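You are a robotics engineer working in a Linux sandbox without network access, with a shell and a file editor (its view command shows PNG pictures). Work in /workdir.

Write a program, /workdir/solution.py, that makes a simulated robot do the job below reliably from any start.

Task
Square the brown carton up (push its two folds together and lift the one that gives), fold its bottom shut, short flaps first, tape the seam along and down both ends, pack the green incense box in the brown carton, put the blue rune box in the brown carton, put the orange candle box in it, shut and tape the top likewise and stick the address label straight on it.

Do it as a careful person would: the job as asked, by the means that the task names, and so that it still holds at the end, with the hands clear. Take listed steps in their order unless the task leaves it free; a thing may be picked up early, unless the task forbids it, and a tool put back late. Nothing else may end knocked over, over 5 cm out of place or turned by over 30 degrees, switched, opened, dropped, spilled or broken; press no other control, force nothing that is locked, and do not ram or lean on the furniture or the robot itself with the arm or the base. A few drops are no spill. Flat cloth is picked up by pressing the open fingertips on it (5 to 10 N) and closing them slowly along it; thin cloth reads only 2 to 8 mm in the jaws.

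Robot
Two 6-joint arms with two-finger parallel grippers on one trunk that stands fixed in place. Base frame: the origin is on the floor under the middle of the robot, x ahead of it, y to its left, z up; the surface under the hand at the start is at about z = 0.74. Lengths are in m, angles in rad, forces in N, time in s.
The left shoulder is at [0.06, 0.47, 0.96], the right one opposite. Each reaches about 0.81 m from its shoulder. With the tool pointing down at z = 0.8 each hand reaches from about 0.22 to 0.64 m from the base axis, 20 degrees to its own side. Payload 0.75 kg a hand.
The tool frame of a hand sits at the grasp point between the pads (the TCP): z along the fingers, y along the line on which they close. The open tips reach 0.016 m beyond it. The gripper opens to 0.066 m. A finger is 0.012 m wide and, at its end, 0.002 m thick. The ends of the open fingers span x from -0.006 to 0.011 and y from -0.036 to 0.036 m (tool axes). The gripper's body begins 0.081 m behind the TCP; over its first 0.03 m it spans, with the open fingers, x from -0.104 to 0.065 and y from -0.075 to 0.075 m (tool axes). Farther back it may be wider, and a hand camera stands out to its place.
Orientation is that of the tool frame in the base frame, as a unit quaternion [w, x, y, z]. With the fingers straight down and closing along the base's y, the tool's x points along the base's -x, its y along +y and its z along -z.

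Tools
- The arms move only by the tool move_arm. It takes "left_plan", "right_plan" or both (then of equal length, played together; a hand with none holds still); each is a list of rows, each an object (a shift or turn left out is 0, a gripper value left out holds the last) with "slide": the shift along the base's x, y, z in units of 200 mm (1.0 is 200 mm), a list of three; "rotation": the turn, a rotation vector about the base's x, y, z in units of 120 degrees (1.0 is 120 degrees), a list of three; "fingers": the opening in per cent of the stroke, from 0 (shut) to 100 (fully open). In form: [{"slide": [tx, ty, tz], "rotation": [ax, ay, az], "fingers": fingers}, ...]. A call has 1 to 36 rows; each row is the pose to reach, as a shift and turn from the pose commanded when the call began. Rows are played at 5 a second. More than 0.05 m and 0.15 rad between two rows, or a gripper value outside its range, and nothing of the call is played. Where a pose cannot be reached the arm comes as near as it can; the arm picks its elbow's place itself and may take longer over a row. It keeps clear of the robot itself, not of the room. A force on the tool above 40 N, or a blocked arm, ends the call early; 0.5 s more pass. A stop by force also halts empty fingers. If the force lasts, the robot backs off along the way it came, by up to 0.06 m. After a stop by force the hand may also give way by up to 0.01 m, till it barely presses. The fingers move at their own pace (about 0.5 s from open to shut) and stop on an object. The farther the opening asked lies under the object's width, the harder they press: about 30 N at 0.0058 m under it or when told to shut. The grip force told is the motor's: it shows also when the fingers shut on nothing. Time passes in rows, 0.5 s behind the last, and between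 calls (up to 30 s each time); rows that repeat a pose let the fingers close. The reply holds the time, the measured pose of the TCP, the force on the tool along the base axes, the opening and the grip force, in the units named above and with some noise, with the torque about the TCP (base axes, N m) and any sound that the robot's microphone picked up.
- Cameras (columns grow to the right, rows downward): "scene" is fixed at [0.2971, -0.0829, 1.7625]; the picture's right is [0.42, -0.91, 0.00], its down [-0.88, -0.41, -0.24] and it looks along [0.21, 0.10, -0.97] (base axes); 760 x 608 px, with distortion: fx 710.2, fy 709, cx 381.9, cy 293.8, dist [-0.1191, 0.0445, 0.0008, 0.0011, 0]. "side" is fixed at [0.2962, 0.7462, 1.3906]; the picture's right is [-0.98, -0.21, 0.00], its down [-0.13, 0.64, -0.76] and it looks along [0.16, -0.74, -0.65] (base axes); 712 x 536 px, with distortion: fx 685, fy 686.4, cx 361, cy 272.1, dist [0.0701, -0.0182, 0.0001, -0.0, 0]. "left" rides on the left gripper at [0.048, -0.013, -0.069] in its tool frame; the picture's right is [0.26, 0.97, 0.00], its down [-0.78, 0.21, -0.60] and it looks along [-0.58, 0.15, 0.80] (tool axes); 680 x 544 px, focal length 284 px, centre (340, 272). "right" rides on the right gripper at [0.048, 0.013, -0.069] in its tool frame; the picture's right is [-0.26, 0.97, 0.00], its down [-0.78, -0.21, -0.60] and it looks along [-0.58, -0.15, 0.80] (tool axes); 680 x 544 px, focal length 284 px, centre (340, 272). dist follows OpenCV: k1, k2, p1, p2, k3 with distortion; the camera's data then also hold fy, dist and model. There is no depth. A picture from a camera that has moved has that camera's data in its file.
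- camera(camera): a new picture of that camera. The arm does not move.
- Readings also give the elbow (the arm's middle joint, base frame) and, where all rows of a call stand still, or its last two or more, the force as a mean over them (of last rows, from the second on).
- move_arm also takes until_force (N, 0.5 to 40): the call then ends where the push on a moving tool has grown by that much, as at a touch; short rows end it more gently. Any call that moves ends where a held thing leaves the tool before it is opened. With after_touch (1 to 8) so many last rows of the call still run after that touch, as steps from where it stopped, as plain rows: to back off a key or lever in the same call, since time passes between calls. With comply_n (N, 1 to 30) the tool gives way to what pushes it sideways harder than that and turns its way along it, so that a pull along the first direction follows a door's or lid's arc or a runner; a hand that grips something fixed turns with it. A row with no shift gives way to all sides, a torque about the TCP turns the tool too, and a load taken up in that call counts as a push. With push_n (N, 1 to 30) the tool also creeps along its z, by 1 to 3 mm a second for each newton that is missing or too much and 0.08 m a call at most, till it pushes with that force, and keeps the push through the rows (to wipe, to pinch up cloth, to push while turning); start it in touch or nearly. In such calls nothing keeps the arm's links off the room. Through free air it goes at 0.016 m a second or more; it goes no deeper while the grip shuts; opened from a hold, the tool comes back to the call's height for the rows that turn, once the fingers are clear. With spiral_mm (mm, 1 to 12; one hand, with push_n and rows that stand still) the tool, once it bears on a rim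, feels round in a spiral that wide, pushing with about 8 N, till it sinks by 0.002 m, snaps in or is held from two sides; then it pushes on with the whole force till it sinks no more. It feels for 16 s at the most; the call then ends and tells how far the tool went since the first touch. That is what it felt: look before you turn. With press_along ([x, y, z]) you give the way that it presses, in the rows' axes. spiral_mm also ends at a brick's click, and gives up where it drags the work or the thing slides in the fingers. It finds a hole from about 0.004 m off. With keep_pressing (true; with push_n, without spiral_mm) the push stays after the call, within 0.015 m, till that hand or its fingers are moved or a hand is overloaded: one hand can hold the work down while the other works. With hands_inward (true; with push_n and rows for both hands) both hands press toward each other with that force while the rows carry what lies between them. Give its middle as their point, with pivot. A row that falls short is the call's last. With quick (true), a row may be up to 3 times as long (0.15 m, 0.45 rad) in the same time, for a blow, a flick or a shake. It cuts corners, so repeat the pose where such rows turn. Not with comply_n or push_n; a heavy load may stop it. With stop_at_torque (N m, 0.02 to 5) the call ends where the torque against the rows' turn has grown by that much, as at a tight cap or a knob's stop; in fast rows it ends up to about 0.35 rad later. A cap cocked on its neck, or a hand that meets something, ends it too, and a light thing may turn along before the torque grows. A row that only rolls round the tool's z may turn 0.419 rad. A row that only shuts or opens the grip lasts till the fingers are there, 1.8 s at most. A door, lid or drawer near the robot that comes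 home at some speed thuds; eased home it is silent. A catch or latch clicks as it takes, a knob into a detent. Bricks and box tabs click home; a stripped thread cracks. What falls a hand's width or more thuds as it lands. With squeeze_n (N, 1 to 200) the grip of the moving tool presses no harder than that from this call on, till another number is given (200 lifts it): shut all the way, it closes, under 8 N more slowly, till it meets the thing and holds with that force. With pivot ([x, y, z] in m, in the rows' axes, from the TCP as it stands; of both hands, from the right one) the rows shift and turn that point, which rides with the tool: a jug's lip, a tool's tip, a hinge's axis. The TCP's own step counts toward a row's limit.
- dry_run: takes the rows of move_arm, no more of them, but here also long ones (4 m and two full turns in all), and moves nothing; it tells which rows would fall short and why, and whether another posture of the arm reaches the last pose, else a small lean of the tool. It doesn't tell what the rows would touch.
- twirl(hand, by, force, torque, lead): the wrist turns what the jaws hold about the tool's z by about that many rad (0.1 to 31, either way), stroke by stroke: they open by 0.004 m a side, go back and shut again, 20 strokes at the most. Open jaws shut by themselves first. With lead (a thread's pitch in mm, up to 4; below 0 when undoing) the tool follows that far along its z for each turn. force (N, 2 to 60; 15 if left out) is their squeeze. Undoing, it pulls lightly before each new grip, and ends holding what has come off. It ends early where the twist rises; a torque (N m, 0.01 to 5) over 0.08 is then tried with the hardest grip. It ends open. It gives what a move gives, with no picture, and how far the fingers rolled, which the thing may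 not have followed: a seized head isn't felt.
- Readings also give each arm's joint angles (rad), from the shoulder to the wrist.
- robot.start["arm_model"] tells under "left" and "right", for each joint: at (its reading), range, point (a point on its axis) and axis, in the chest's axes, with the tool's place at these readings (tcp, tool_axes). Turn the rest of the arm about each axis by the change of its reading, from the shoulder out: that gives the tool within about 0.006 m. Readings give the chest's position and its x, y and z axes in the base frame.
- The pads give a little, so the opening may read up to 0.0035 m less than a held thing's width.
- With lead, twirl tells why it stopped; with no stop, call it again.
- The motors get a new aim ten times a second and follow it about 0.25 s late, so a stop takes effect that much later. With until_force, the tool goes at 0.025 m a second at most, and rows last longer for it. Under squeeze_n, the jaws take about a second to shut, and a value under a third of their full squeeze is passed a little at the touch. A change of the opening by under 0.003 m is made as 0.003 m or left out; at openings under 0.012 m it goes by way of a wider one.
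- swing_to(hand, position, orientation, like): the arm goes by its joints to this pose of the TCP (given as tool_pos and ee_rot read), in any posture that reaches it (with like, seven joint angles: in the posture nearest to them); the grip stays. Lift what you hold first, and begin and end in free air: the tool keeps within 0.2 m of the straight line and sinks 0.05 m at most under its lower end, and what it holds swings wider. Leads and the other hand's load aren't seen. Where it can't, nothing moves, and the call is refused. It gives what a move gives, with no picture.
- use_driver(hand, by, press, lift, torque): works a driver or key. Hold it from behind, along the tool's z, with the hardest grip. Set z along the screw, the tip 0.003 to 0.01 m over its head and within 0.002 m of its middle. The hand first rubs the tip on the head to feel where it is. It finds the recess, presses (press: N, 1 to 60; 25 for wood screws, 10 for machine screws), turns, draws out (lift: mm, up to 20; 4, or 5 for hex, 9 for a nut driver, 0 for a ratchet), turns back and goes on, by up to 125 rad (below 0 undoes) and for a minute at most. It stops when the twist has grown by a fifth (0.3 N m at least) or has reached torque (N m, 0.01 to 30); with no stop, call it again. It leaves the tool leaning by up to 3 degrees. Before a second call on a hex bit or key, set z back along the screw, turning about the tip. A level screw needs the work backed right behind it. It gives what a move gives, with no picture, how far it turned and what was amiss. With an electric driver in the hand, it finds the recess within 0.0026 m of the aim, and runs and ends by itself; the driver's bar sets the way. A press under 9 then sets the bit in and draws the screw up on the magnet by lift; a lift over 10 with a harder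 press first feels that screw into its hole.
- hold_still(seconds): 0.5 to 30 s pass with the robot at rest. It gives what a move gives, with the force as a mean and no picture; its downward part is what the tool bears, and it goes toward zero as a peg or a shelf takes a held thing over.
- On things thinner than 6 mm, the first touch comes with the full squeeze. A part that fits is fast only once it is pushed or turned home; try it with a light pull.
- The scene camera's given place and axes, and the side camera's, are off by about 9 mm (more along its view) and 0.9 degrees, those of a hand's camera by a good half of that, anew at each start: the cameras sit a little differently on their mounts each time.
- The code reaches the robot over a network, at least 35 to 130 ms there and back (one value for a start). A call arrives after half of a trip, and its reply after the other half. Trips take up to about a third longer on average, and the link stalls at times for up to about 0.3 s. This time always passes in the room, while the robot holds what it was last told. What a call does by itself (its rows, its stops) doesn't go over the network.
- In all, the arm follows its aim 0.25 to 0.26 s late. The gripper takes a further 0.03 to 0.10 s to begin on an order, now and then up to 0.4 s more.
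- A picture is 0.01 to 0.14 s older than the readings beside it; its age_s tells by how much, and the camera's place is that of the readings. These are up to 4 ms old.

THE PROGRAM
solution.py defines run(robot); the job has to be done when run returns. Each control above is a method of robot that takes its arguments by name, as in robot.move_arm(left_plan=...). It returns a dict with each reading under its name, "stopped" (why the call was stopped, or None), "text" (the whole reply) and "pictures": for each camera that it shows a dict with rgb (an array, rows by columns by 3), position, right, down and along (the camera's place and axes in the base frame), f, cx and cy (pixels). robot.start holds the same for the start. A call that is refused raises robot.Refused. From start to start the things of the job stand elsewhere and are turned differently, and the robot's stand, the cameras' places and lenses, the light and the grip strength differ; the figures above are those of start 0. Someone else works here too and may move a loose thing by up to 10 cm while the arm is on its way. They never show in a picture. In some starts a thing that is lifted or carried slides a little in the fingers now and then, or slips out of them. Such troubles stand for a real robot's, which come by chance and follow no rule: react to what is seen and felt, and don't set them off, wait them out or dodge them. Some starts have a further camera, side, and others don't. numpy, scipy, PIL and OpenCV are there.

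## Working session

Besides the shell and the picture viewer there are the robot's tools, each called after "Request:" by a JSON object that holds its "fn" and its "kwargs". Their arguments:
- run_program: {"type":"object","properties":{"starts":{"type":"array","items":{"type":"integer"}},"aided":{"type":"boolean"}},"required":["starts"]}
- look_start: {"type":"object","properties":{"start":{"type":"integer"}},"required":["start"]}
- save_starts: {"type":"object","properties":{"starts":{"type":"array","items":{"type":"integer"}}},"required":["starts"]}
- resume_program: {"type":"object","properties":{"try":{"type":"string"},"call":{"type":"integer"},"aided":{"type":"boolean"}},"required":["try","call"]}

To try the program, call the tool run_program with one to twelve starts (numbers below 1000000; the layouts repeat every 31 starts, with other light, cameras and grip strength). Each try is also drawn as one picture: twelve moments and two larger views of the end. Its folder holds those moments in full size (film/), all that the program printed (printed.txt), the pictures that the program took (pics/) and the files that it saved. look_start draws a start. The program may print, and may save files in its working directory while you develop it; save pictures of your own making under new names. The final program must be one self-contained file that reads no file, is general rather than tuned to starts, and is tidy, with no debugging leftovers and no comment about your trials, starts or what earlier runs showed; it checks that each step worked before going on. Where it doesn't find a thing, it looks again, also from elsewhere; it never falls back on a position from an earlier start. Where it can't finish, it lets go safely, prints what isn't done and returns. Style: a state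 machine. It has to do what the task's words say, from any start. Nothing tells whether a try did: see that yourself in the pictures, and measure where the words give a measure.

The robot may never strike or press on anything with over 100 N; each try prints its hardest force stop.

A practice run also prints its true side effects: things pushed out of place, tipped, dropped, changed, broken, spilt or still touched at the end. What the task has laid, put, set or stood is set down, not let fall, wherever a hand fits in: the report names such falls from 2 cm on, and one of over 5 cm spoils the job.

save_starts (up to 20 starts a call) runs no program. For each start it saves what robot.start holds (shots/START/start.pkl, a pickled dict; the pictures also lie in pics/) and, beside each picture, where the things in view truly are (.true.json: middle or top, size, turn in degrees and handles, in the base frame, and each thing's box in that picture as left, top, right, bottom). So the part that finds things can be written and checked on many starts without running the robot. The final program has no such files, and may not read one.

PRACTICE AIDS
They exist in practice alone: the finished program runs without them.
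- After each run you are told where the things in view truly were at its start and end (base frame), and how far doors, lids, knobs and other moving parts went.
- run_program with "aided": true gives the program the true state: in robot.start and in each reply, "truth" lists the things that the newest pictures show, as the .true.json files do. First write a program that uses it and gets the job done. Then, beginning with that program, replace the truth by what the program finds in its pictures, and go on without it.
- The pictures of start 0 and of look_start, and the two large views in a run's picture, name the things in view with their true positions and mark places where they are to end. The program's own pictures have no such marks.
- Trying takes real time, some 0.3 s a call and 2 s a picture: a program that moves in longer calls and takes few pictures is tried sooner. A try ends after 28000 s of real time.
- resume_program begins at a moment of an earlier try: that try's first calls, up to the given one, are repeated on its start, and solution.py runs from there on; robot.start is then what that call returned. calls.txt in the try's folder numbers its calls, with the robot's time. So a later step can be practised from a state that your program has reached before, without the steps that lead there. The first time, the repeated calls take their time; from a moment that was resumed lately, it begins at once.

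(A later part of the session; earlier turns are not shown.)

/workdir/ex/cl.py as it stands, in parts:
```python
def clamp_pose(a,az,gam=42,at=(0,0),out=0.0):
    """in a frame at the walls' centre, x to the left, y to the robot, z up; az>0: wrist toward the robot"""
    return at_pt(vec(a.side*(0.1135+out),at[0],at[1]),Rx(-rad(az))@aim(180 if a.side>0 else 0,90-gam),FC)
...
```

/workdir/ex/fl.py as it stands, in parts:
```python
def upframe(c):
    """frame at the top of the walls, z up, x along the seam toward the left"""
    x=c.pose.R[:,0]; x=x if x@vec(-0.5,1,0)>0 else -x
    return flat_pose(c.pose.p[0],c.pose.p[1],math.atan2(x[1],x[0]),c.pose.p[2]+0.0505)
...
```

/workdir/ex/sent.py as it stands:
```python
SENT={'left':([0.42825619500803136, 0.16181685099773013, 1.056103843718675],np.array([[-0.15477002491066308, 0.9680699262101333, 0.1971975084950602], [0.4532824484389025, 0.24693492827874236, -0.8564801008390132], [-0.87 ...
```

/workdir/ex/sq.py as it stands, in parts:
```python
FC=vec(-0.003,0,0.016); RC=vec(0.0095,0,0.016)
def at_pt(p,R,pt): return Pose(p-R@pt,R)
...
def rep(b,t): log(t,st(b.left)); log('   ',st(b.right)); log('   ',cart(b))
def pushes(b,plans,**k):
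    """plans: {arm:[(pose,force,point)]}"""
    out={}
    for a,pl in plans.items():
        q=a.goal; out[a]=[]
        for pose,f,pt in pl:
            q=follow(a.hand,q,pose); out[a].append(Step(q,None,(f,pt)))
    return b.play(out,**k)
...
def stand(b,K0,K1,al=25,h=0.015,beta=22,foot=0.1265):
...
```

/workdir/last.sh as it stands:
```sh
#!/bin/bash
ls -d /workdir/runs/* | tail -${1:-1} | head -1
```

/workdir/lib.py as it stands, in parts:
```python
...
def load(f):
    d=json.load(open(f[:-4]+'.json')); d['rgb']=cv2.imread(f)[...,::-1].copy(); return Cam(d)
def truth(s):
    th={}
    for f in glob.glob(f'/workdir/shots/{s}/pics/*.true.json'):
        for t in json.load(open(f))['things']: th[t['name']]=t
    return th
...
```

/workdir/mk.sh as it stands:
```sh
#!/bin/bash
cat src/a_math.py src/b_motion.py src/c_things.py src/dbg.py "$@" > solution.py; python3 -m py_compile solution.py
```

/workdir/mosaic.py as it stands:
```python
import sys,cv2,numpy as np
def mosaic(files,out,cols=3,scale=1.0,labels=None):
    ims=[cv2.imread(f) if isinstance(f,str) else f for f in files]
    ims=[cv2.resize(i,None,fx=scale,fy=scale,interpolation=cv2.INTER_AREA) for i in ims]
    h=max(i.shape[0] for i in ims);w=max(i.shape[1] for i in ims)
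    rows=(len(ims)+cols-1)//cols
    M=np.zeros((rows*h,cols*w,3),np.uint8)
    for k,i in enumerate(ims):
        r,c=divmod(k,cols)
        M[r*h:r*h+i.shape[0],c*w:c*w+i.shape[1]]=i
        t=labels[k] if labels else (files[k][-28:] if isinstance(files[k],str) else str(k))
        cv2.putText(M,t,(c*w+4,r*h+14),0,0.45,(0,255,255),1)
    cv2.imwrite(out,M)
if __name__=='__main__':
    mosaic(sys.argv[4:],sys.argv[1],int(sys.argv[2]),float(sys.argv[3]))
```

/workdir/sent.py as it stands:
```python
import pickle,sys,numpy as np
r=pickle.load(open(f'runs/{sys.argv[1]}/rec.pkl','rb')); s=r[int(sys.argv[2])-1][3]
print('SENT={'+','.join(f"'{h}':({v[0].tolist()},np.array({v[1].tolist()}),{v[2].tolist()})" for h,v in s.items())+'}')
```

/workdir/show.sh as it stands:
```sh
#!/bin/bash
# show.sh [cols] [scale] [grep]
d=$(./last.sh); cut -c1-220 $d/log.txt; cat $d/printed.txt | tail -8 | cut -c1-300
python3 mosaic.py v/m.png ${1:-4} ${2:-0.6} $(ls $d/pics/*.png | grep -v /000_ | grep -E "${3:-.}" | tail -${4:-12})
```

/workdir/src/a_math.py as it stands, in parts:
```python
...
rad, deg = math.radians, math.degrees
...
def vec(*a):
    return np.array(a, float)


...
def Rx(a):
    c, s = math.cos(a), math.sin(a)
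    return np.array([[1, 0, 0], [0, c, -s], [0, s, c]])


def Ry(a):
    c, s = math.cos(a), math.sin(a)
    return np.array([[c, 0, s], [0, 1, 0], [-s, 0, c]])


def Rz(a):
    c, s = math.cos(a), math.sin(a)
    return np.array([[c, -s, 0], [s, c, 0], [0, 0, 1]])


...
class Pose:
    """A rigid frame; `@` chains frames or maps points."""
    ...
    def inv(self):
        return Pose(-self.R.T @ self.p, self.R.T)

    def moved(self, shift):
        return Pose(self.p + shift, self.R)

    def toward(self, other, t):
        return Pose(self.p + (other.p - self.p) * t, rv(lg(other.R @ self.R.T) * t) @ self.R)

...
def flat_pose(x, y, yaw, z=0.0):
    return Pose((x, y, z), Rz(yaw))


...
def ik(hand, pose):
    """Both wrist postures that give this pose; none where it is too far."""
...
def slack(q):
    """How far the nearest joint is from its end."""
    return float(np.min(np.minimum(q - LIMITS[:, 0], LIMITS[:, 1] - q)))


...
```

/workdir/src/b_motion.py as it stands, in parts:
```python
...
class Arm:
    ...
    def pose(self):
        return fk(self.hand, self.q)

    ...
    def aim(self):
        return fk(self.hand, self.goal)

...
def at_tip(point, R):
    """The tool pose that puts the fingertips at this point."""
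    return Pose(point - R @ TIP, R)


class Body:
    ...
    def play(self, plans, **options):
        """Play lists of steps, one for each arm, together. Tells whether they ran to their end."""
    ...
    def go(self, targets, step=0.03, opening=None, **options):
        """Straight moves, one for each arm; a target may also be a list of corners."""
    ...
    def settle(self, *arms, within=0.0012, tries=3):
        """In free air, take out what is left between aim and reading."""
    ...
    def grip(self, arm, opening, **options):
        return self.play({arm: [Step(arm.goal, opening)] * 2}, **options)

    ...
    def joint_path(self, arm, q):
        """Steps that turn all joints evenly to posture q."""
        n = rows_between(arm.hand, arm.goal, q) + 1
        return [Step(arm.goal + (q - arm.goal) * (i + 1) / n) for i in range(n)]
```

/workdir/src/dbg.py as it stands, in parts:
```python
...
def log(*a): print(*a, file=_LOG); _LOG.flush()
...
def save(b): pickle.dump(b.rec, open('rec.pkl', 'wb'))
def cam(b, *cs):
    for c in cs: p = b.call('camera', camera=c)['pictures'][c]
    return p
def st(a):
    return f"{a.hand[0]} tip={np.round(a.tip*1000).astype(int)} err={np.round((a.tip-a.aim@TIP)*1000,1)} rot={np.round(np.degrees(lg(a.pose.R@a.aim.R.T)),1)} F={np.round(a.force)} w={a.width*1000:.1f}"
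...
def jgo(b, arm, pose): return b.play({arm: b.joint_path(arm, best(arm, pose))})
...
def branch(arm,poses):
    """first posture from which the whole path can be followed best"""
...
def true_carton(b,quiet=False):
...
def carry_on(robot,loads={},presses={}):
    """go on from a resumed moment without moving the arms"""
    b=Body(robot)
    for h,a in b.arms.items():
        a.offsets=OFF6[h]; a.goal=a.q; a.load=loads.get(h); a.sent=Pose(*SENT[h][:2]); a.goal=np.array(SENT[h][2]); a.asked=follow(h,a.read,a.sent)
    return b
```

```bash
cd /workdir; ./show.sh 4 0.55 side 16
```

```text
#2 TC [435. -54. 866.] head 145.5 z [-0.  0. -1.] skew 90.0 rms 0.9 bb=90 fb=90 lb=90 rb=90
left branch slack 0.75 err 0.0122 [ 72.  10. 112. -60.  31.  83.] [  26.   15.  104. -123.  -53.   82.]
right branch slack 0.14 err 0.0001 [  14.   62.   30. -116.  -95.   27.] [ 28.   4. 133. -55. -30. -19.]
squeeze l tip=[340  13 862] err=[0.9 0.8 0.5] rot=[ 0.3 -0.  -0.4] F=[-8.  6.  3.] w=65.9 | r tip=[ 533 -115  866] err=[-1.   3.2  2.4] rot=[ 0.3 -0.6  0. ] F=[22. -1. -4.] w=65.8
#15 TC [434. -53. 866.] head 145.5 z [-0.  0. -1.] skew 90.0 rms 0.9 bb=90 fb=90 lb=90 rb=90
half l tip=[372  66 869] err=[-1.1 -0.1  0.9] rot=[ 0.   0.2 -0.1] F=[-3.  5.  3.] w=65.9 | r tip=[ 485 -137  871] err=[0.3 2.6 1.6] rot=[ 0.2 -0.6  0.4] F=[10. -4. -4.] w=65.8
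#18 TC [428. -35. 866.] head 117.9 z [ 0.  0. -1.] skew 90.0 rms 0.8 bb=90 fb=90 lb=90 rb=90
down l tip=[418  97 861] err=[-2.2  0.2 -1.4] rot=[ 0.   0.3 -0.1] F=[-4. 10.  3.] w=65.9 | r tip=[ 424 -137  864] err=[1.3 0.  1. ] rot=[ 0.1 -0.2 -0.2] F=[ 3. -8.  5.] w=65.8
#21 TC [453. -20. 867.] head 90.2 z [ 0.    0.01 -1.  ] skew 90.0 rms 0.9 bb=90 fb=90 lb=90 rb=90
ease l tip=[420  99 859] err=[ 0.1  1.5 -2.6] rot=[ 0.2 -0.1  0. ] F=[-0.  1.  0.] w=65.9 | r tip=[ 423 -137  862] err=[ 0.3  0.4 -1.3] rot=[ 0.  -0.2  0. ] F=[ 1. -2.  1.] w=65.8
#24 TC [453. -19. 866.] head 90.1 z [ 0.  0. -1.] skew 90.0 rms 0.9 bb=90 fb=90 lb=90 rb=90
#28 TC [453. -19. 866.] head 90.1 z [ 0.  0. -1.] skew 90.0 rms 0.9 bb=90 fb=90 lb=90 rb=90
#28 TC [453. -19. 866.] head 90.1 z [ 0.  0. -1.] skew 90.0 rms 0.9 bb=90 fb=90 lb=90 rb=90
left branch slack 0.68 err 0.0001 [  24.   28.  100. -116.  -49.   70.] [  28.   31.   96. -117.  -47.   75.]
right branch slack 0.72 err 0.0000 [  19.   26.  104. -117.  -52.   66.] [  24.   29.  100. -116.  -49.   71.]
lift 6 l tip=[452  99 886] err=[-0.9  1.2  0.4] rot=[ 0.1  0.2 -0.1] F=[-0.  7. -5.] w=65.9 | r tip=[ 452 -136  885] err=[-1.8  0.3 -1.2] rot=[-0.1  0.1  0.1] F=[ 0. -7. -6.] w=65.8
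#37 TC [453. -18. 866.] head 90.0 z [ 0.  0. -1.] skew 90.0 rms 0.7 bb=90 fb=90 lb=90 rb=90
#39 TC [453. -18. 866.] head 90.0 z [-0.  0. -1.] skew 90.0 rms 0.7 bb=90 fb=90 lb=90 rb=90
down l tip=[454 100 862] err=[ 1.1  1.6 -0. ] rot=[ 0.2 -0.1 -0.1] F=[ 2. -0.  3.] w=65.9 | r tip=[ 451 -136  860] err=[-2.1 -0.  -2.4] rot=[ 0.  -0.1  0. ] F=[ 0. -0.  3.] w=65.8
#41 TC [453. -18. 866.] head 90.0 z [ 0.  0. -1.] skew 90.0 rms 0.7 bb=90 fb=90 lb=90 rb=90
lift 12 l tip=[453  99 884] err=[-0.4  1.1 -1.8] rot=[ 0.2  0.3 -0. ] F=[-1. 15. -6.] w=65.9 | r tip=[ 451 -135  885] err=[-2.4  0.7 -1.4] rot=[-0.1  0.3  0. ] F=[ -1. -14.  -6.] w=65.8
#43 TC [453. -18. 866.] head 90.0 z [ 0.  0. -1.] skew 90.0 rms 0.7 bb=90 fb=90 lb=90 rb=90
#45 TC [453. -18. 866.] head 90.0 z [ 0.  0. -1.] skew 90.0 rms 0.7 bb=90 fb=90 lb=90 rb=90
down l tip=[454  99 861] err=[ 0.7  1.3 -0.6] rot=[ 0.2 -0.   0.1] F=[1. 2. 4.] w=65.9 | r tip=[ 453 -136  860] err=[-0.7 -0.  -1.7] rot=[-0.1 -0.1 -0. ] F=[ 2. -1.  3.] w=65.8
#47 TC [453. -18. 866.] head 90.0 z [ 0.  0. -1.] skew 90.0 rms 0.7 bb=90 fb=90 lb=90 rb=90
left branch slack 0.68 err 0.0001 [  24.   28.  100. -116.  -49.   70.] [  28.   31.   96. -117.  -47.   75.]
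right branch slack 0.72 err 0.0000 [  19.   26.  104. -117.  -52.   66.] [  24.   29.  100. -116.  -49.   71.]
lift 6 l tip=[454 100 886] err=[ 0.7  1.7 -0.2] rot=[-0.   0.1  0.3] F=[-2.  6. -5.] w=0.0 | r tip=[ 452 -135  885] err=[-1.2  0.9 -0.8] rot=[ 0.1  0.5 -0.2] F=[-0. -7. -6.] w=0.0
#57 TC [453. -18. 866.] head 90.5 z [ 0.  0. -1.] skew 90.0 rms 1.0 bb=90 fb=90 lb=90 rb=90
#59 TC [453. -18. 866.] head 90.5 z [ 0.  0. -1.] skew 90.0 rms 1.0 bb=90 fb=90 lb=90 rb=90
down l tip=[453  99 860] err=[ 0.1  1.1 -1.6] rot=[0.2 0.1 0.1] F=[-1.  1.  2.] w=0.0 | r tip=[ 453 -136  861] err=[-0.3 -0.1 -0.9] rot=[ 0.1  0.1 -0.4] F=[1. 1. 2.] w=0.0
#61 TC [453. -18. 866.] head 90.8 z [-0.  0. -1.] skew 90.0 rms 1.0 bb=90 fb=90 lb=90 rb=90
lift 12 l tip=[452  98 882] err=[-1.6  0.3 -3.7] rot=[ 0.1  0.6 -0. ] F=[-1. 14. -5.] w=0.0 | r tip=[ 452 -136  884] err=[-1.4 -0.1 -2.1] rot=[-0.   0.5 -0.4] F=[ -0. -13.  -5.] w=0.0
#63 TC [453. -19. 866.] head 91.0 z [ 0.  0. -1.] skew 90.0 rms 0.9 bb=90 fb=90 lb=90 rb=90
#65 TC [453. -19. 866.] head 91.0 z [ 0.  0. -1.] skew 90.0 rms 0.9 bb=90 fb=90 lb=90 rb=90
down l tip=[452  99 858] err=[-1.   0.7 -4. ] rot=[ 0.2  0.4 -0.2] F=[-4.  3.  1.] w=0.0 | r tip=[ 454 -137  862] err=[ 0.1 -0.4 -0.2] rot=[ 0.1  0.1 -0.3] F=[ 1. -0.  3.] w=0.0
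#67 TC [453. -19. 866.] head 91.0 z [ 0.  0. -1.] skew 90.0 rms 0.9 bb=90 fb=90 lb=90 rb=90
left branch slack 0.53 err 0.0000 [ 18.  38. 105. -85. -67.  38.] [ 23.  40. 101. -82. -64.  40.]
right branch slack 0.55 err 0.0000 [ 13.  37. 107. -89. -71.  37.] [ 18.  38. 104. -85. -67.  39.]
lift 6 l tip=[455  99 884] err=[ 2.2  3.1 -0.3] rot=[-0.2  0.1  0.2] F=[ 7.  4. -5.] w=65.8 | r tip=[ 452 -133  884] err=[-1.5  1.  -1.1] rot=[-0.1 -0.1  0.3] F=[ 6. -3. -6.] w=65.9
#77 TC [451. -17. 888.] head 90.6 z [-0.  0. -1.] skew 90.0 rms 0.7 bb=90 fb=90 lb=90 rb=90
#79 TC [451. -17. 889.] head 90.6 z [ 0.  0. -1.] skew 89.9 rms 0.9 bb=90 fb=90 lb=90 rb=90
down l tip=[457  99 861] err=[3.6 2.7 0.6] rot=[-0.3 -0.1  0.4] F=[-6.  4.  3.] w=65.8 | r tip=[ 454 -133  862] err=[0.7 0.6 0.8] rot=[ 0.2 -0.2  0.3] F=[-7. -4.  3.] w=65.9
#81 TC [453. -17. 866.] head 90.8 z [ 0.  0. -1.] skew 89.9 rms 0.9 bb=90 fb=90 lb=90 rb=90
lift 12 l tip=[454  98 884] err=[ 0.9  2.2 -0.5] rot=[-0.2  0.3  0.2] F=[ 8.  9. -6.] w=65.8 | r tip=[ 451 -133  883] err=[-2.4  0.9 -2.3] rot=[-0.1  0.   0.4] F=[  6. -10.  -5.] w=65.9
#83 TC [451. -17. 888.] head 90.7 z [-0.01  0.01 -1.  ] skew 89.9 rms 0.9 bb=90 fb=90 lb=90 rb=90
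#85 TC [450. -17. 888.] head 90.6 z [-0.01  0.01 -1.  ] skew 89.9 rms 0.9 bb=90 fb=90 lb=90 rb=90
down l tip=[456  99 864] err=[3.1 3.1 2.9] rot=[-0.2 -0.4  0.5] F=[-4.  4.  2.] w=65.8 | r tip=[ 454 -132  862] err=[0.7 1.4 0.7] rot=[ 0.2 -0.3  0.3] F=[-7. -4.  4.] w=65.9
#87 TC [453. -17. 867.] head 91.0 z [ 0.    0.01 -1.  ] skew 89.9 rms 0.7 bb=90 fb=90 lb=90 rb=90
```

View /workdir/v/m.png

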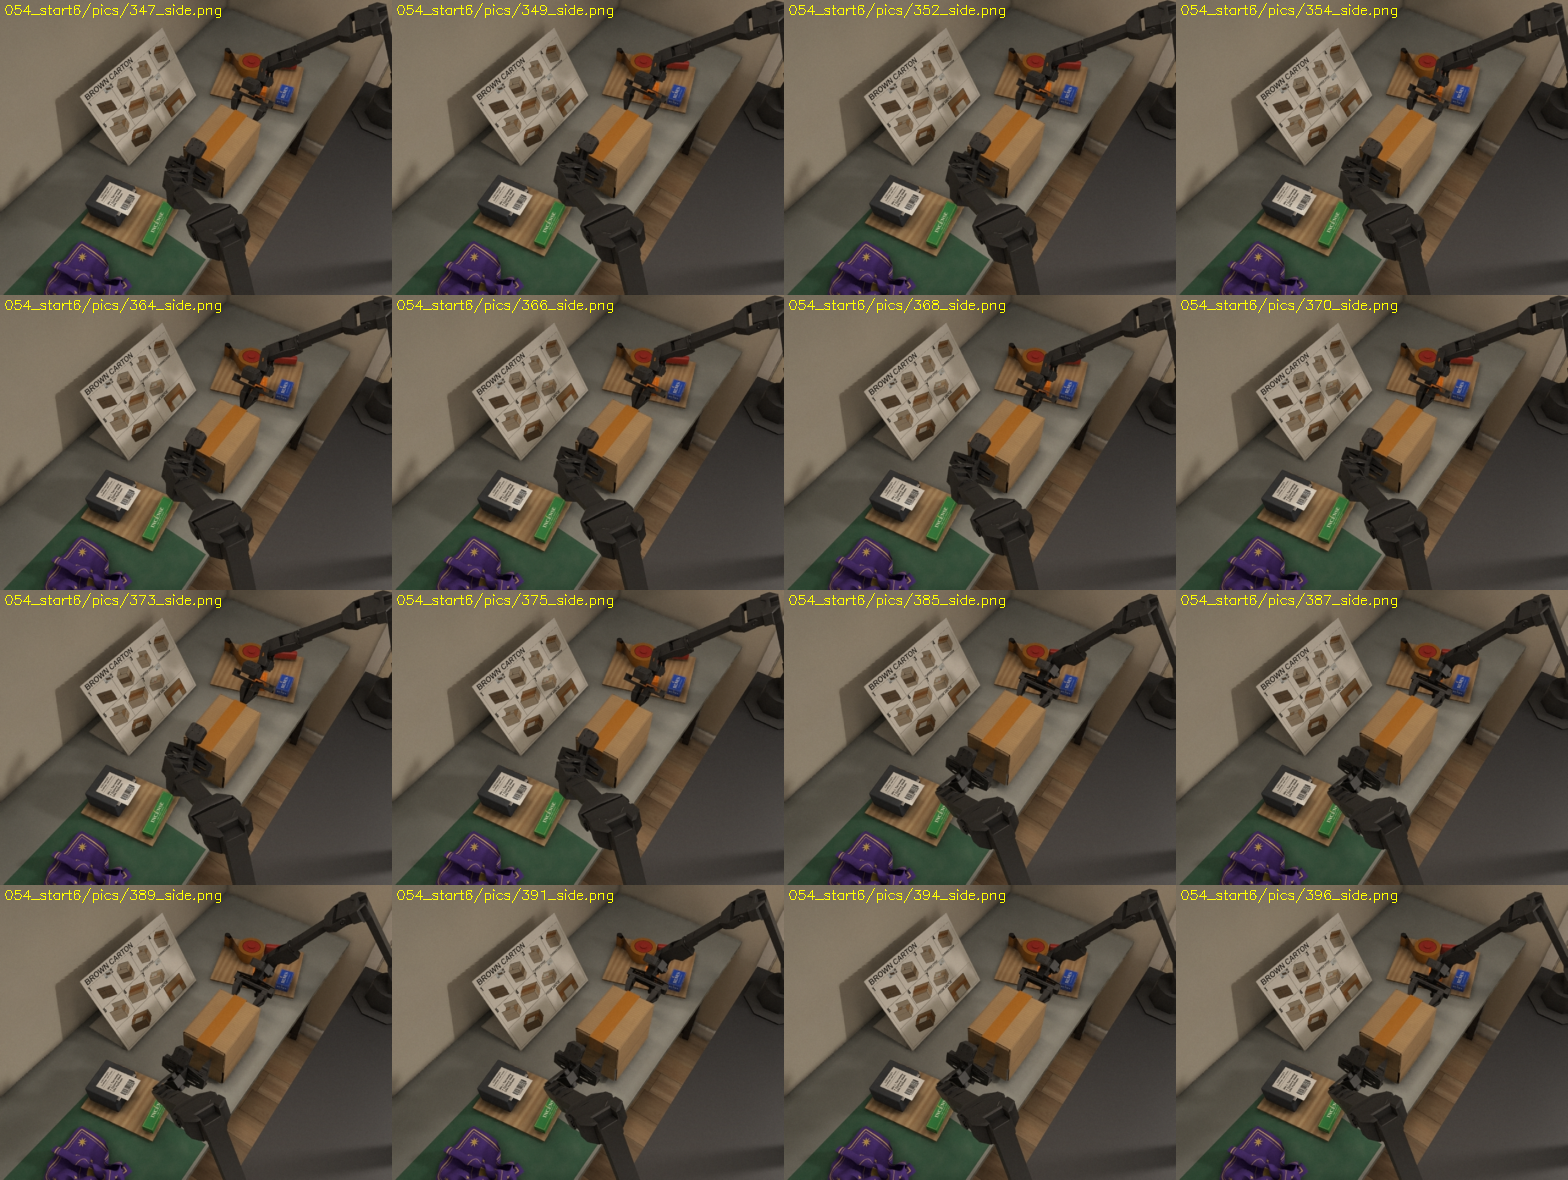

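```bash
cd /workdir; tail -3 runs/054_start6/calls.txt; python3 sent.py 054_start6 88 > ex/sent.py; cat > ex/cl2.py <<'E'
def tip_over(b,K0,K1,az=50,at=(0.03,0.01),N=7,gam=15):
    L,R=b.left,b.right; A=(L,R)
    def P(a,K,out=0): return K@clamp_pose(a,az,gam,at,out)
    def mid(u):
        K=K0.toward(K1,u); low=min((K.R@vec(0,y,z))[2] for y in (-0.0785,0.0785) for z in (-0.1265,0.054)); K.p[2]=0.74-low+0.012
        return K
    for a in A:
        q=branch(a,[P(a,K0,0.03).moved(Z*0.08),P(a,K0),P(a,mid(0.5)),P(a,K1),P(a,K1,0.03).moved(Z*0.08)]); s=b.joint_path(a,q); s[0].opening=0.066; b.play({a:s})
    b.go({a:P(a,K0,0.02) for a in A}); b.settle(L,R); cam(b,'side')
    def do(seq,name): pushes(b,{a:[(P(a,K),-K.R@X*a.side*f+Z*0.5*f/N,FC) for K,f in seq] for a in A}); cam(b,'side','scene'); log(name,st(L),'|',st(R)); true_carton(b)
    b.go({a:P(a,K0) for a in A},0.006)
    do([(K0,N*i/4) for i in range(1,5)],'squeeze')
    do([(K0.toward(mid(0),u),N) for u in(0.5,1)]+[(mid(u),N) for u in np.linspace(0,0.5,9)[1:]],'half')
    do([(mid(u),N) for u in np.linspace(0.5,1,9)[1:]]+[(mid(1).toward(K1,u),N) for u in(0.4,0.7,1)],'down')
    do([(K1,N*i/4) for i in range(3,-1,-1)],'ease')
    b.go({a:P(a,K1,0.02) for a in A},0.008)
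    b.go({a:P(a,K1,0.035).moved(Z*0.12) for a in A}); cam(b,'side','scene'); true_carton(b)
E
cat > ex/e36.py <<'E'
def run(robot):
    b=carry_on(robot); L,R=b.left,b.right; A=(L,R)
    b.go({a:a.aim.moved(Z*0.1) for a in A})
    cam(b,'side','scene'); K0=upframe(true_carton(b)).moved(-Z*0.0505)
    K1=Pose((0.47,-0.02,0.8185),Rz(rad(90))@Rx(rad(90)))
    tip_over(b,K0,K1)
    c=true_carton(b); K0=flat_pose(c.pose.p[0],c.pose.p[1],math.atan2(c.pose.R[1,0],c.pose.R[0,0])%math.pi-math.pi/2,0.8185); log(K0.p,deg(K0.yaw))
    for a in A: jgo(b,a,at_tip(vec(0.3,0.2*a.side,1.02),aim(-30*a.side,30)))
    K1=Pose((0.42,-0.02,0.74+0.054),Ry(rad(90)))
    stand(b,K0,K1,foot=0.054)
    save(b)
E
grep -n "stand(" ex/e1*.py | tail -2; ./mk.sh ex/sent.py ex/sq.py ex/fl.py ex/cl.py ex/cl2.py ex/e36.py
```

```text
343 427.3 s move_arm
344 427.3 s camera
345 428.3 s move_arm
ex/e15.py:6:    stand(b,K0,K1)
```

```bash
cd /workdir; cat ex/e15.py
```

```text
def run(robot):
    b=begin(robot); L,R=b.left,b.right
    cam(b,'side','scene'); c=true_carton(b)
    K0=flat_pose(c.pose.p[0],c.pose.p[1],c.pose.yaw-rad(90),0.8185)
    K1=Pose((0.43,0,0.74+0.1265),Ry(rad(90)))
    stand(b,K0,K1)
    save(b)
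```

Request:
{"fn": "resume_program", "kwargs": {"try": "054_start6", "call": 345, "aided": true}}

```text
start 6: the program ran to its end; ended at 490 s after 50 calls; force stops 0; side effects: none; picture: runs/055_start6/film.png
truly, at the start (base frame, m): brown carton middle [0.465, 0.035, 0.742], turned -90.0 degrees; green incense box middle [0.488, 0.293, 0.762], turned -78.0 degrees; brown carton inside top [0.42, 0.035, 0.818], turned -90.0 degrees; blue rune box middle [0.417, -0.432, 0.765], turned -78.0 degrees; orange candle box middle [0.508, -0.388, 0.774], turned -67.0 degrees; address label middle [0.622, 0.315, 0.824], turned -81.0 degrees; brown carton back bottom flap middle [0.376, -0.115, 0.751], turned to 0.0 degrees (shut 90.0, open 0.0); brown carton left bottom flap middle [0.38, 0.07, 0.748], turned to 0.0 degrees (shut 90.0, open 0.0); brown carton front bottom flap middle [0.376, 0.035, 0.742], turned to 0.0 degrees (shut 90.0, open 0.0); brown carton back wall middle [0.465, -0.115, 0.751], turned to 178.0 degrees (shut 90.0, open 0.0); brown carton left wall middle [0.465, 0.07, 0.748], turned to 2.0 degrees (shut 90.0, open 0.0); brown carton left top flap middle [0.55, 0.07, 0.748], turned to 0.0 degrees (shut 90.0, open 0.0); brown carton back top flap middle [0.554, -0.115, 0.751], turned to 0.0 degrees (shut 90.0, open 0.0); brown carton front top flap middle [0.554, 0.035, 0.742], turned to 0.0 degrees (shut 90.0, open 0.0); order board middle [0.587, 0.309, 0.744], turned -81.0 degrees
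truly, at the end (base frame, m): brown carton middle [0.498, -0.022, 0.792], turned -88.0 degrees; green incense box middle [0.488, 0.293, 0.762], turned -78.0 degrees; brown carton inside top [0.422, -0.024, 0.748], turned -88.0 degrees; blue rune box middle [0.417, -0.432, 0.765], turned -78.0 degrees; orange candle box middle [0.508, -0.388, 0.774], turned -67.0 degrees; address label middle [0.622, 0.315, 0.824], turned -81.0 degrees; brown carton right top flap middle [0.426, -0.142, 0.877], turned to -8.3 degrees (shut 90.0, open 0.0); brown carton left top flap middle [0.419, 0.093, 0.877], turned to -8.5 degrees (shut 90.0, open 0.0); brown carton back top flap middle [0.346, -0.026, 0.882], turned to 0.5 degrees (shut 90.0, open 0.0); brown carton right wall middle [0.425, -0.136, 0.793], turned to 89.9 degrees (shut 90.0, open 0.0); brown carton left wall middle [0.418, 0.088, 0.793], turned to 89.9 degrees (shut 90.0, open 0.0); brown carton front top flap middle [0.499, -0.022, 0.881], turned to 0.2 degrees (shut 90.0, open 0.0); brown carton back wall middle [0.345, -0.026, 0.793], turned to 90.1 degrees (shut 90.0, open 0.0); brown carton right bottom flap middle [0.424, -0.098, 0.746], turned to 89.7 degrees (shut 90.0, open 0.0); brown carton left bottom flap middle [0.419, 0.049, 0.746], turned to 89.7 degrees (shut 90.0, open 0.0); brown carton back bottom flap middle [0.383, -0.025, 0.742], turned to 89.7 degrees (shut 90.0, open 0.0)
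truly, parts that move: brown carton back bottom flap turns from 90 (shut) to 0 (open) degrees: 0 at the start, 0 to 90.3 on the way, 89.7 at the end; brown carton left bottom flap turns from 90 (shut) to 0 (open) degrees: 0 at the start, 0 to 90 on the way, 89.7 at the end; brown carton front bottom flap turns from 90 (shut) to 0 (open) degrees: 0 at the start, 0 to 90.2 on the way, 89.9 at the end; brown carton back wall turns from 90 (shut) to 0 (open) degrees: 178 at the start, 90 to 178 on the way, 90.1 at the end; brown carton left wall turns from 90 (shut) to 0 (open) degrees: 2 at the start, 2 to 90 on the way, 89.9 at the end; brown carton left top flap turns from 90 (shut) to 0 (open) degrees: 0 at the start, -21.3 to 0.6 on the way, -8.5 at the end; brown carton back top flap turns from 90 (shut) to 0 (open) degrees: 0 at the start, 0 to 0.9 on the way, 0.5 at the end; brown carton front top flap turns from 90 (shut) to 0 (open) degrees: 0 at the start, 0 to 0.8 on the way, 0.2 at the end
```

```bash
cd /workdir; ./show.sh 4 0.55 side 12
```

```text
#3 TC [452. -17. 866.] head 91.4 z [ 0.  0. -1.] skew 89.9 rms 0.9 bb=90 fb=90 lb=90 rb=90
left branch slack 0.33 err 0.0001 [ 23.  19. 122. -66. -60. -16.] [ 17.  40.  88. -95. -77.  94.]
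right branch slack 0.36 err 0.0001 [ 17.  19. 122. -75. -66. -13.] [ 12.  38.  91. -97. -81.  92.]
squeeze l tip=[425  98 874] err=[0.9 0.5 1.6] rot=[-0.   0.2  0.1] F=[-4. 10.  4.] w=65.6 | r tip=[ 431 -133  873] err=[ 1.5 -0.8 -0. ] rot=[ 0.   0.2 -0.4] F=[ -2. -11.   2.] w=65.9
#14 TC [453. -17. 866.] head 91.1 z [-0.  0. -1.] skew 89.9 rms 1.0 bb=90 fb=90 lb=90 rb=90
half l tip=[447  98 921] err=[0.9 1.9 0.1] rot=[ 0.3 -0.3  0.1] F=[-7. 10.  1.] w=65.6 | r tip=[ 448 -133  919] err=[-1.   0.3 -0. ] rot=[-0.  -0.3  0.1] F=[-8. -9.  1.] w=65.9
#17 TC [459. -18. 897.] head 90.9 z [-0.7  -0.02 -0.71] skew 89.9 rms 1.1 bb=90 fb=90 lb=90 rb=90
down l tip=[477  97 845] err=[0.7 1.7 1. ] rot=[-0.1 -0.1 -0. ] F=[-7. 10.  4.] w=65.6 | r tip=[ 477 -135  846] err=[ 0.3 -0.3  1.7] rot=[ 0.4 -0.2  0. ] F=[-8. -9.  4.] w=65.9
#20 TC [469. -20. 821.] head 91.5 z [-1.   -0.03 -0.  ] skew 89.9 rms 0.9 bb=90 fb=90 lb=90 rb~90
ease l tip=[480  97 846] err=[3.  2.2 2. ] rot=[-0.3 -0.4 -0. ] F=[-8.  2.  4.] w=65.8 | r tip=[ 478 -136  845] err=[ 1.7 -0.6  0.2] rot=[ 0.3 -0.3 -0.1] F=[-3. -1.  2.] w=65.9
#23 TC [471. -20. 820.] head 91.1 z [-1.   -0.02 -0.  ] skew 89.9 rms 0.9 bb=90 fb=90 lb=90 rb~90
#27 TC [471. -20. 818.] head 91.0 z [-1.   -0.02 -0.  ] skew 89.9 rms 0.9 bb=90 fb=90 lb=90 rb~90
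#27 TC [471. -20. 818.] head 91.0 z [-1.   -0.02 -0.  ] skew 89.9 rms 0.9 bb=90 fb=90 lb=90 rb~90
[ 0.4706 -0.0197  0.8185] 0.9780288780448829
left branch slack 0.46 err 0.0001 [ 80.  21. 110. -76.  67. 126.] [32. 44. 59. 31. 89. 24.]
right branch slack 0.47 err 0.0001 [ 77.  14. 121. -81.  63. 130.] [29. 39. 68. 30. 88. 19.]
at l tip=[380  90 825] err=[ 0.3 -0.6  0.4] rot=[-0.1 -0.2 -0.1] F=[-2.  4.  3.] w=39.8
    r tip=[ 384 -134  824] err=[ 0.6 -0.6 -0.6] rot=[-0.  -0.  -0.1] F=[-3. -5.  3.] w=40.0
    #37 C=[0.471, -0.02, 0.895] yaw -89.0 tilt 180 bbf=89 fbf=90 lbf=89 lw=89 rw=89 
grip l tip=[381  89 825] err=[ 1.3 -1.7  0.8] rot=[-0.4 -0.1  0.1] F=[-2.  6.  4.] w=2.2
    r tip=[ 385 -133  824] err=[ 1.6  0.3 -0.5] rot=[ 0.6 -0.2 -0.2] F=[-3. -5.  4.] w=2.4
    #38 C=[0.472, -0.02, 0.895] yaw -89.0 tilt 180 bbf=89 fbf=90 lbf=89 lw=89 rw=89 
half l tip=[387 105 911] err=[-0.9 -1.9  1.6] rot=[-0.2  0.1  0.1] F=[-5.  3. -2.] w=2.4
    r tip=[ 389 -147  906] err=[-1.2  0.6 -2.3] rot=[-0.5  0.2  0.2] F=[-7. -3. -1.] w=2.4
    #39 C=[0.497, -0.019, 0.897] yaw -88.0 tilt 135 bbf=89 fbf=90 lbf=89 ltf=-21 lw=89 rtf=-19 rw=89 
turned l tip=[427 106 891] err=[ 0.8 -1.5  0.7] rot=[ 0.1 -0.2  0.4] F=[-11.   6.  -1.] w=2.4
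    r tip=[ 423 -148  889] err=[-2.6 -0.8 -0.7] rot=[-0.5  0.1  0.3] F=[-11.  -4.  -1.] w=2.6
    #41 C=[0.495, -0.021, 0.805] yaw -89.0 tilt 90 bbf=89 fbf=90 lbf=89 ltf=-20 lw=89 rbf=89 rtf=-19 rw=89 
[array([32., 44., 59., 31., 89., 24.]), array([29., 39., 68., 30., 88., 19.])]
settled l tip=[427 109 889] err=[ 1.3  2.1 -0.7] rot=[ 0.  0. -0.] F=[ 6. -3. -4.] w=2.4
    r tip=[ 426 -146  890] err=[ 0.2  1.6 -0.1] rot=[-0.1 -0.1  0.1] F=[-4.  0. -5.] w=2.6
    #44 C=[0.497, -0.018, 0.805] yaw -89.0 tilt 90 bbf=89 fbf=90 lbf=89 ltf=-20 lw=89 rbf=89 rtf=-20 rw=89 
down l tip=[427 108 881] err=[1.2 0.2 0.6] rot=[-0.  -0.4  0.1] F=[ 4. -3.  3.] w=2.4
    r tip=[ 427 -147  881] err=[1.4 0.1 0.5] rot=[-0.1 -0.6  0.2] F=[1. 3. 3.] w=2.6
    #45 C=[0.498, -0.019, 0.796] yaw -88.0 tilt 90 bbf=89 fbf=89 lbf=89 ltf=-20 lw=89 rbf=89 rtf=-20 rw=89 
open l tip=[424 108 879] err=[-1.7  0.3 -0.5] rot=[ 0.1 -0.1 -0.6] F=[-7.  4.  1.] w=65.8
    r tip=[ 432 -154  880] err=[ 6.4 -6.2 -0.2] rot=[-0.  -0.5 -0.7] F=[-2. -1.  1.] w=65.9
    #47 C=[0.498, -0.022, 0.792] yaw -88.0 tilt 90 fbf=89 lbf=89 ltf=-8 lw=89 rbf=89 rtf=-8 rw=89 
#50 TC [422. -24. 793.] head 91.7 z [ 0.01 -0.    1.  ] skew 89.9 rms 1.1 bb=90 fb~90 lb=90 rb=90 lt=-8 rt=-8
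```

View /workdir/v/m.png

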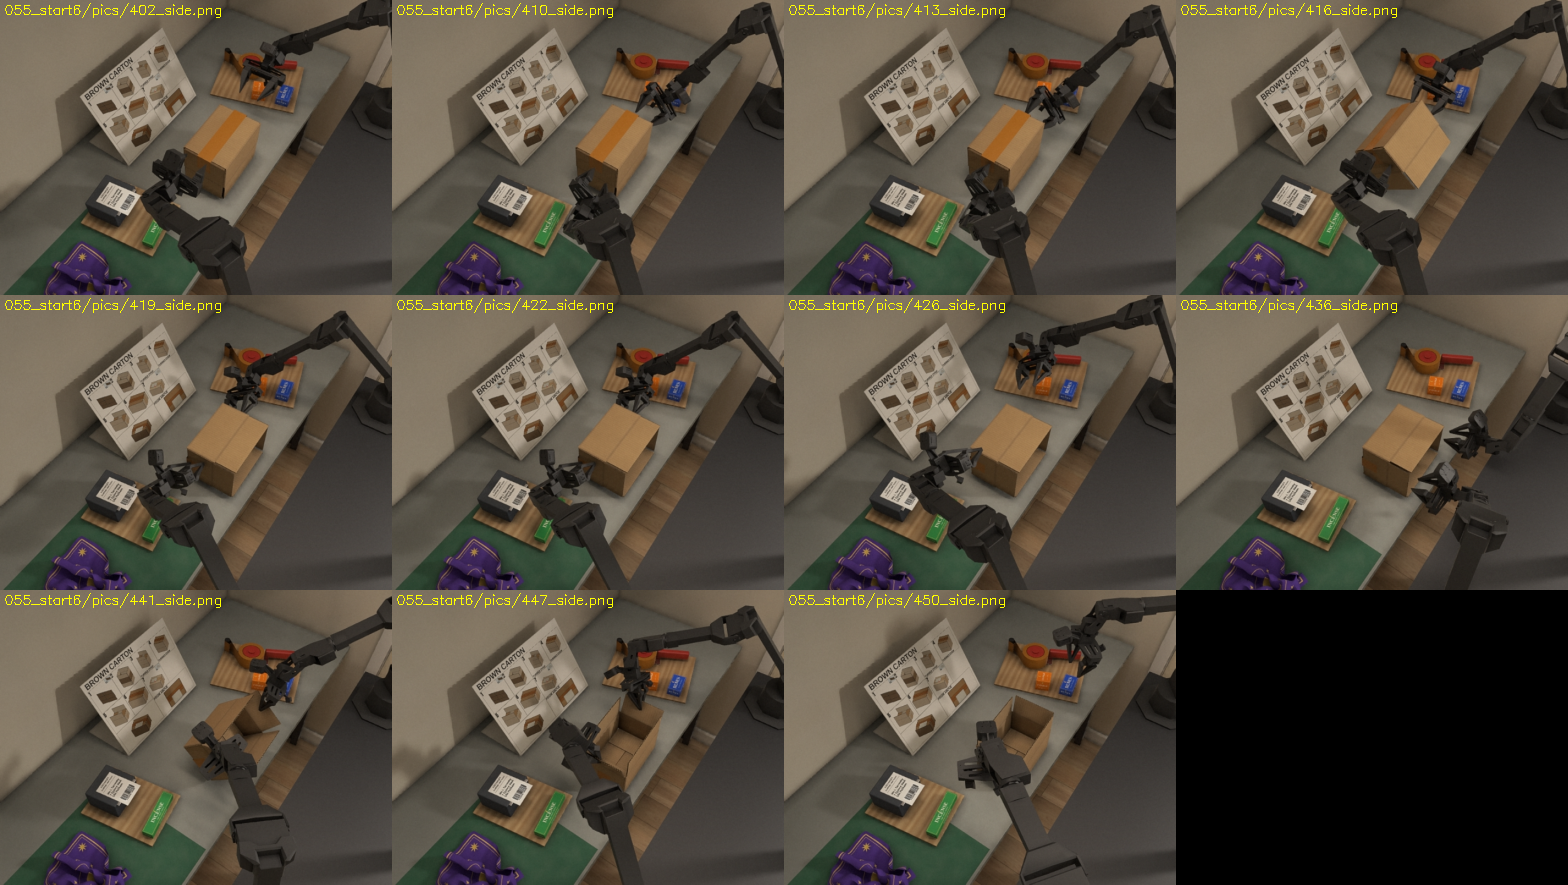

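```bash
cd /workdir; python3 sent.py 055_start6 50 > ex/sent.py; cat > ex/pk.py <<'E'
MID=vec(0.004,0,0.016)
def swing_long(b,U,f0,f1,r=0.058):
    """both long flaps at once, outward if f1<f0"""
    L,R=b.left,b.right; A=(L,R); way=np.sign(f1-f0)
    def at(a,f,F=0.0):
        t=rad(f); s=-a.side; off=way*0.004
        p=vec(a.side*0.004,s*(0.07675-r*math.sin(t)+off*math.cos(t)),0.0008+r*math.cos(t)+off*math.sin(t)); n=way*vec(0,-s*math.cos(t),-math.sin(t))
        Rt=aim(180,40) if a is L else aim(0,40)
        return at_pt(U@p,U.R@Rt,MID),U.R@n*F,MID
    s0=f0-way*18
    for a in A:
        q=branch(a,[at(a,s0)[0].moved(Z*0.045),at(a,f0)[0],at(a,f1)[0]]); st_=b.joint_path(a,q); st_[0].opening=0; b.play({a:st_})
    b.go({a:at(a,s0)[0] for a in A}); b.settle(L,R); cam(b,'side','scene')
    pushes(b,{a:[at(a,f,np.interp(abs(f-s0),[14,24,80],[0,1.5,3.5])) for f in np.linspace(s0,f1,int(abs(f1-s0)/6)+2)[1:]] for a in A}); rep(b,'at'); cam(b,'side'); true_carton(b)
    pushes(b,{a:[at(a,f,0) for f in np.linspace(f1,f1-way*55,9)[1:]] for a in A})
    b.go({a:[a.aim.moved(Z*0.06),a.aim.moved(Z*0.1+U.R@X*a.side*0.12)] for a in A}); cam(b,'side','scene'); true_carton(b)
def boxpose(b,n):
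    t=b.truth[n]; return flat_pose(t['centre'][0],t['centre'][1],rad(t['yaw']),t['centre'][2])
def pack(b,a,U,name,B,h,w,at,lean,tilt,off=0.0):
    """B: box frame, x along its length"""
    best_=None
    for flip in(0,180):
        g=Pose(R=Rz(rad(flip)))@at_pt(vec(off,0,h/2-0.016),aim(0,lean),MID)
        P=U@Pose((at[0],at[1],-0.0965+h/2+0.003+w/2*abs(math.sin(rad(tilt)))),Rx(rad(tilt))@Rz(rad(180 if a.side>0 else 0)-rad(flip)))
        s=max([slack(q) for q in ik(a.hand,B@g)]+[-1]); log(flip,s)
        if best_ is None or s>best_[0]: best_=(s,g,P)
    _,g,P=best_; T=B@g
    q=branch(a,[T.moved(Z*0.15),T]); st_=b.joint_path(a,q); st_[0].opening=0.066; b.play({a:st_})
    b.go({a:T.moved(Z*0.03)}); b.settle(a); b.go({a:T},0.008); log(st(a)); b.grip(a,0); log(st(a))
    b.go({a:T.moved(Z*0.22)}); T=P@g
    q=branch(a,[T.moved(Z*0.2),T]); b.play({a:b.joint_path(a,q)}); b.go({a:T.moved(Z*0.11)}); b.settle(a); b.go({a:T},0.01); log(st(a)); cam(b,'side','scene'); true_carton(b); log(b.truth[name])
    b.grip(a,w+0.008); b.go({a:T.moved(Z*0.18)},0.02); jgo(b,a,at_tip(vec(0.35,0.28*a.side,1.02),aim(-50*a.side,10))); cam(b,'side','scene'); true_carton(b)
    t=b.truth[name]; log(name in b.live,U.inv()@t['centre'],t['yaw'],t['tilt'])
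E
cat > ex/e37.py <<'E'
def run(robot):
    b=carry_on(robot); L,R=b.left,b.right; A=(L,R)
    cam(b,'side','scene'); U=upframe(true_carton(b))
    swing_long(b,U,0,-88)
    U=upframe(true_carton(b))
    for n in('green incense box','blue rune box','orange candle box'): log(b.truth.get(n))
    def B(x,y,z,yaw): return flat_pose(x,y,rad(yaw),z)
    log(len(b.rec))
    pack(b,L,U,'green incense box',B(0.488,0.293,0.762,-78),0.026,0.036,(0.01,0.042),5,10)
    U=upframe(true_carton(b))
    pack(b,R,U,'blue rune box',B(0.417,-0.432,0.765,-78),0.032,0.052,(-0.05,-0.025),0,-6,0.015)
    U=upframe(true_carton(b))
    pack(b,R,U,'orange candle box',B(0.508,-0.388,0.774,-67),0.05,0.055,(0.03,-0.022),15,-4,-0.005)
    save(b)
E
./mk.sh ex/sent.py ex/sq.py ex/fl.py ex/pk.py ex/e37.py; python3 - <<'E'
import json
for t in json.load(open('/workdir/shots/6/pics/000_scene.true.json'))['things']:
    if 'box' in t['name'] or 'label' in t['name']: print(t)
E
tail -1 runs/055_start6/calls.txt
```

```text
{'name': 'green incense box', 'centre': [0.488, 0.293, 0.762], 'size': [0.15, 0.036, 0.026], 'yaw': -78.0, 'tilt': 0, 'foot_top_z': [0.749, 0.775], 'box': [96, 270, 120, 285]}
{'name': 'blue rune box', 'centre': [0.417, -0.432, 0.765], 'size': [0.085, 0.052, 0.032], 'yaw': -78.0, 'tilt': 0, 'foot_top_z': [0.749, 0.781], 'box': [572, 321, 638, 366]}
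{'name': 'orange candle box', 'centre': [0.508, -0.388, 0.774], 'size': [0.055, 0.055, 0.05], 'yaw': -67.0, 'tilt': 0, 'foot_top_z': [0.749, 0.799], 'box': [550, 259, 604, 310]}
{'name': 'address label', 'centre': [0.622, 0.315, 0.824], 'size': [0.076, 0.114, 0.0], 'yaw': -81.0, 'tilt': 0, 'foot_top_z': [0.823, 0.825], 'box': [109, 152, 157, 223]}
395 490.1 s camera
```

Request:
{"fn": "resume_program", "kwargs": {"try": "055_start6", "call": 395, "aided": true}}

```text
start 6: the program crashed; ended at 518 s after 23 calls; force stops 0; side effects: order incense is still touched; picture: runs/056_start6/film.png
truly, at the start (base frame, m): brown carton middle [0.465, 0.035, 0.742], turned -90.0 degrees; green incense box middle [0.488, 0.293, 0.762], turned -78.0 degrees; brown carton inside top [0.42, 0.035, 0.818], turned -90.0 degrees; blue rune box middle [0.417, -0.432, 0.765], turned -78.0 degrees; orange candle box middle [0.508, -0.388, 0.774], turned -67.0 degrees; address label middle [0.622, 0.315, 0.824], turned -81.0 degrees; brown carton back bottom flap middle [0.376, -0.115, 0.751], turned to 0.0 degrees (shut 90.0, open 0.0); brown carton left bottom flap middle [0.38, 0.07, 0.748], turned to 0.0 degrees (shut 90.0, open 0.0); brown carton front bottom flap middle [0.376, 0.035, 0.742], turned to 0.0 degrees (shut 90.0, open 0.0); brown carton back wall middle [0.465, -0.115, 0.751], turned to 178.0 degrees (shut 90.0, open 0.0); brown carton left wall middle [0.465, 0.07, 0.748], turned to 2.0 degrees (shut 90.0, open 0.0); brown carton left top flap middle [0.55, 0.07, 0.748], turned to 0.0 degrees (shut 90.0, open 0.0); brown carton back top flap middle [0.554, -0.115, 0.751], turned to 0.0 degrees (shut 90.0, open 0.0); brown carton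 front top flap middle [0.554, 0.035, 0.742], turned to 0.0 degrees (shut 90.0, open 0.0); order board middle [0.587, 0.309, 0.744], turned -81.0 degrees
truly, at the end (base frame, m): brown carton middle [0.504, -0.029, 0.792], turned -90.0 degrees; green incense box middle [0.486, 0.291, 0.982], turned -77.0 degrees; brown carton inside top [0.427, -0.029, 0.748], turned -90.0 degrees; blue rune box middle [0.417, -0.432, 0.765], turned -78.0 degrees; orange candle box middle [0.508, -0.388, 0.774], turned -67.0 degrees; address label middle [0.622, 0.315, 0.824], turned -81.0 degrees; brown carton right top flap middle [0.427, -0.146, 0.877], turned to -8.2 degrees (shut 90.0, open 0.0); brown carton back top flap middle [0.324, -0.028, 0.872], turned to -42.9 degrees (shut 90.0, open 0.0); brown carton left top flap middle [0.427, 0.089, 0.877], turned to -8.5 degrees (shut 90.0, open 0.0); brown carton right wall middle [0.426, -0.14, 0.793], turned to 89.9 degrees (shut 90.0, open 0.0); brown carton back wall middle [0.35, -0.028, 0.793], turned to 90.1 degrees (shut 90.0, open 0.0); label feeder middle [0.647, 0.319, 0.786], turned -81.0 degrees; order board middle [0.587, 0.309, 0.744], turned -81.0 degrees; brown carton front top flap middle [0.522, -0.029, 0.877], turned to -28.1 degrees (shut 90.0, open 0.0); brown carton right bottom flap middle [0.427, -0.102, 0.746], turned to 89.7 degrees (shut 90.0, open 0.0); brown carton left wall middle [0.427, 0.083, 0.793], turned to 89.9 degrees (shut 90.0, open 0.0)
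truly, parts that move: brown carton back bottom flap turns from 90 (shut) to 0 (open) degrees: 0 at the start, 0 to 89.9 on the way, 89.8 at the end; brown carton left bottom flap turns from 90 (shut) to 0 (open) degrees: 0 at the start, 0 to 89.7 on the way, 89.7 at the end; brown carton front bottom flap turns from 90 (shut) to 0 (open) degrees: 0 at the start, 0 to 90 on the way, 89.9 at the end; brown carton back wall turns from 90 (shut) to 0 (open) degrees: 178 at the start, 90.1 to 178 on the way, 90.1 at the end; brown carton left wall turns from 90 (shut) to 0 (open) degrees: 2 at the start, 2 to 89.9 on the way, 89.9 at the end; brown carton left top flap turns from 90 (shut) to 0 (open) degrees: 0 at the start, -21.3 to 0.6 on the way, -8.5 at the end; brown carton back top flap turns from 90 (shut) to 0 (open) degrees: 0 at the start, -87.1 to 0.6 on the way, -42.9 at the end; brown carton front top flap turns from 90 (shut) to 0 (open) degrees: 0 at the start, -58.7 to 0.3 on the way, -28.1 at the end
Traceback (most recent call last):
  File "solution.py", line 709, in run
    pack(b,L,U,'green incense box',B(0.488,0.293,0.762,-78),0.026,0.036,(0.01,0.042),5,10)
    ~~~~^^^^^^^^^^^^^^^^^^^^^^^^^^^^^^^^^^^^^^^^^^^^^^^^^^^^^^^^^^^^^^^^^^^^^^^^^^^^^^^^^^
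  File "solution.py", line 698, in pack
    q=branch(a,[T.moved(Z*0.2),T]); b.play({a:b.joint_path(a,q)}); b.go({a:T.moved(Z*0.11)}); b.settle(a); b.go({a:T},0.01); log(st(a)); cam(b,'side','scene'); true_carton(b); log(b.truth[name])
  File "solution.py", line 515, in branch
    out.sort(key=lambda x:-x[0]); log(arm.hand,'branch slack %.2f err %.4f'%out[0][1:3],np.degrees(out[0][3]).round(),np.degrees(out[0][4]).round())
                                                                            ~~~^^^
IndexError: list index out of range
```

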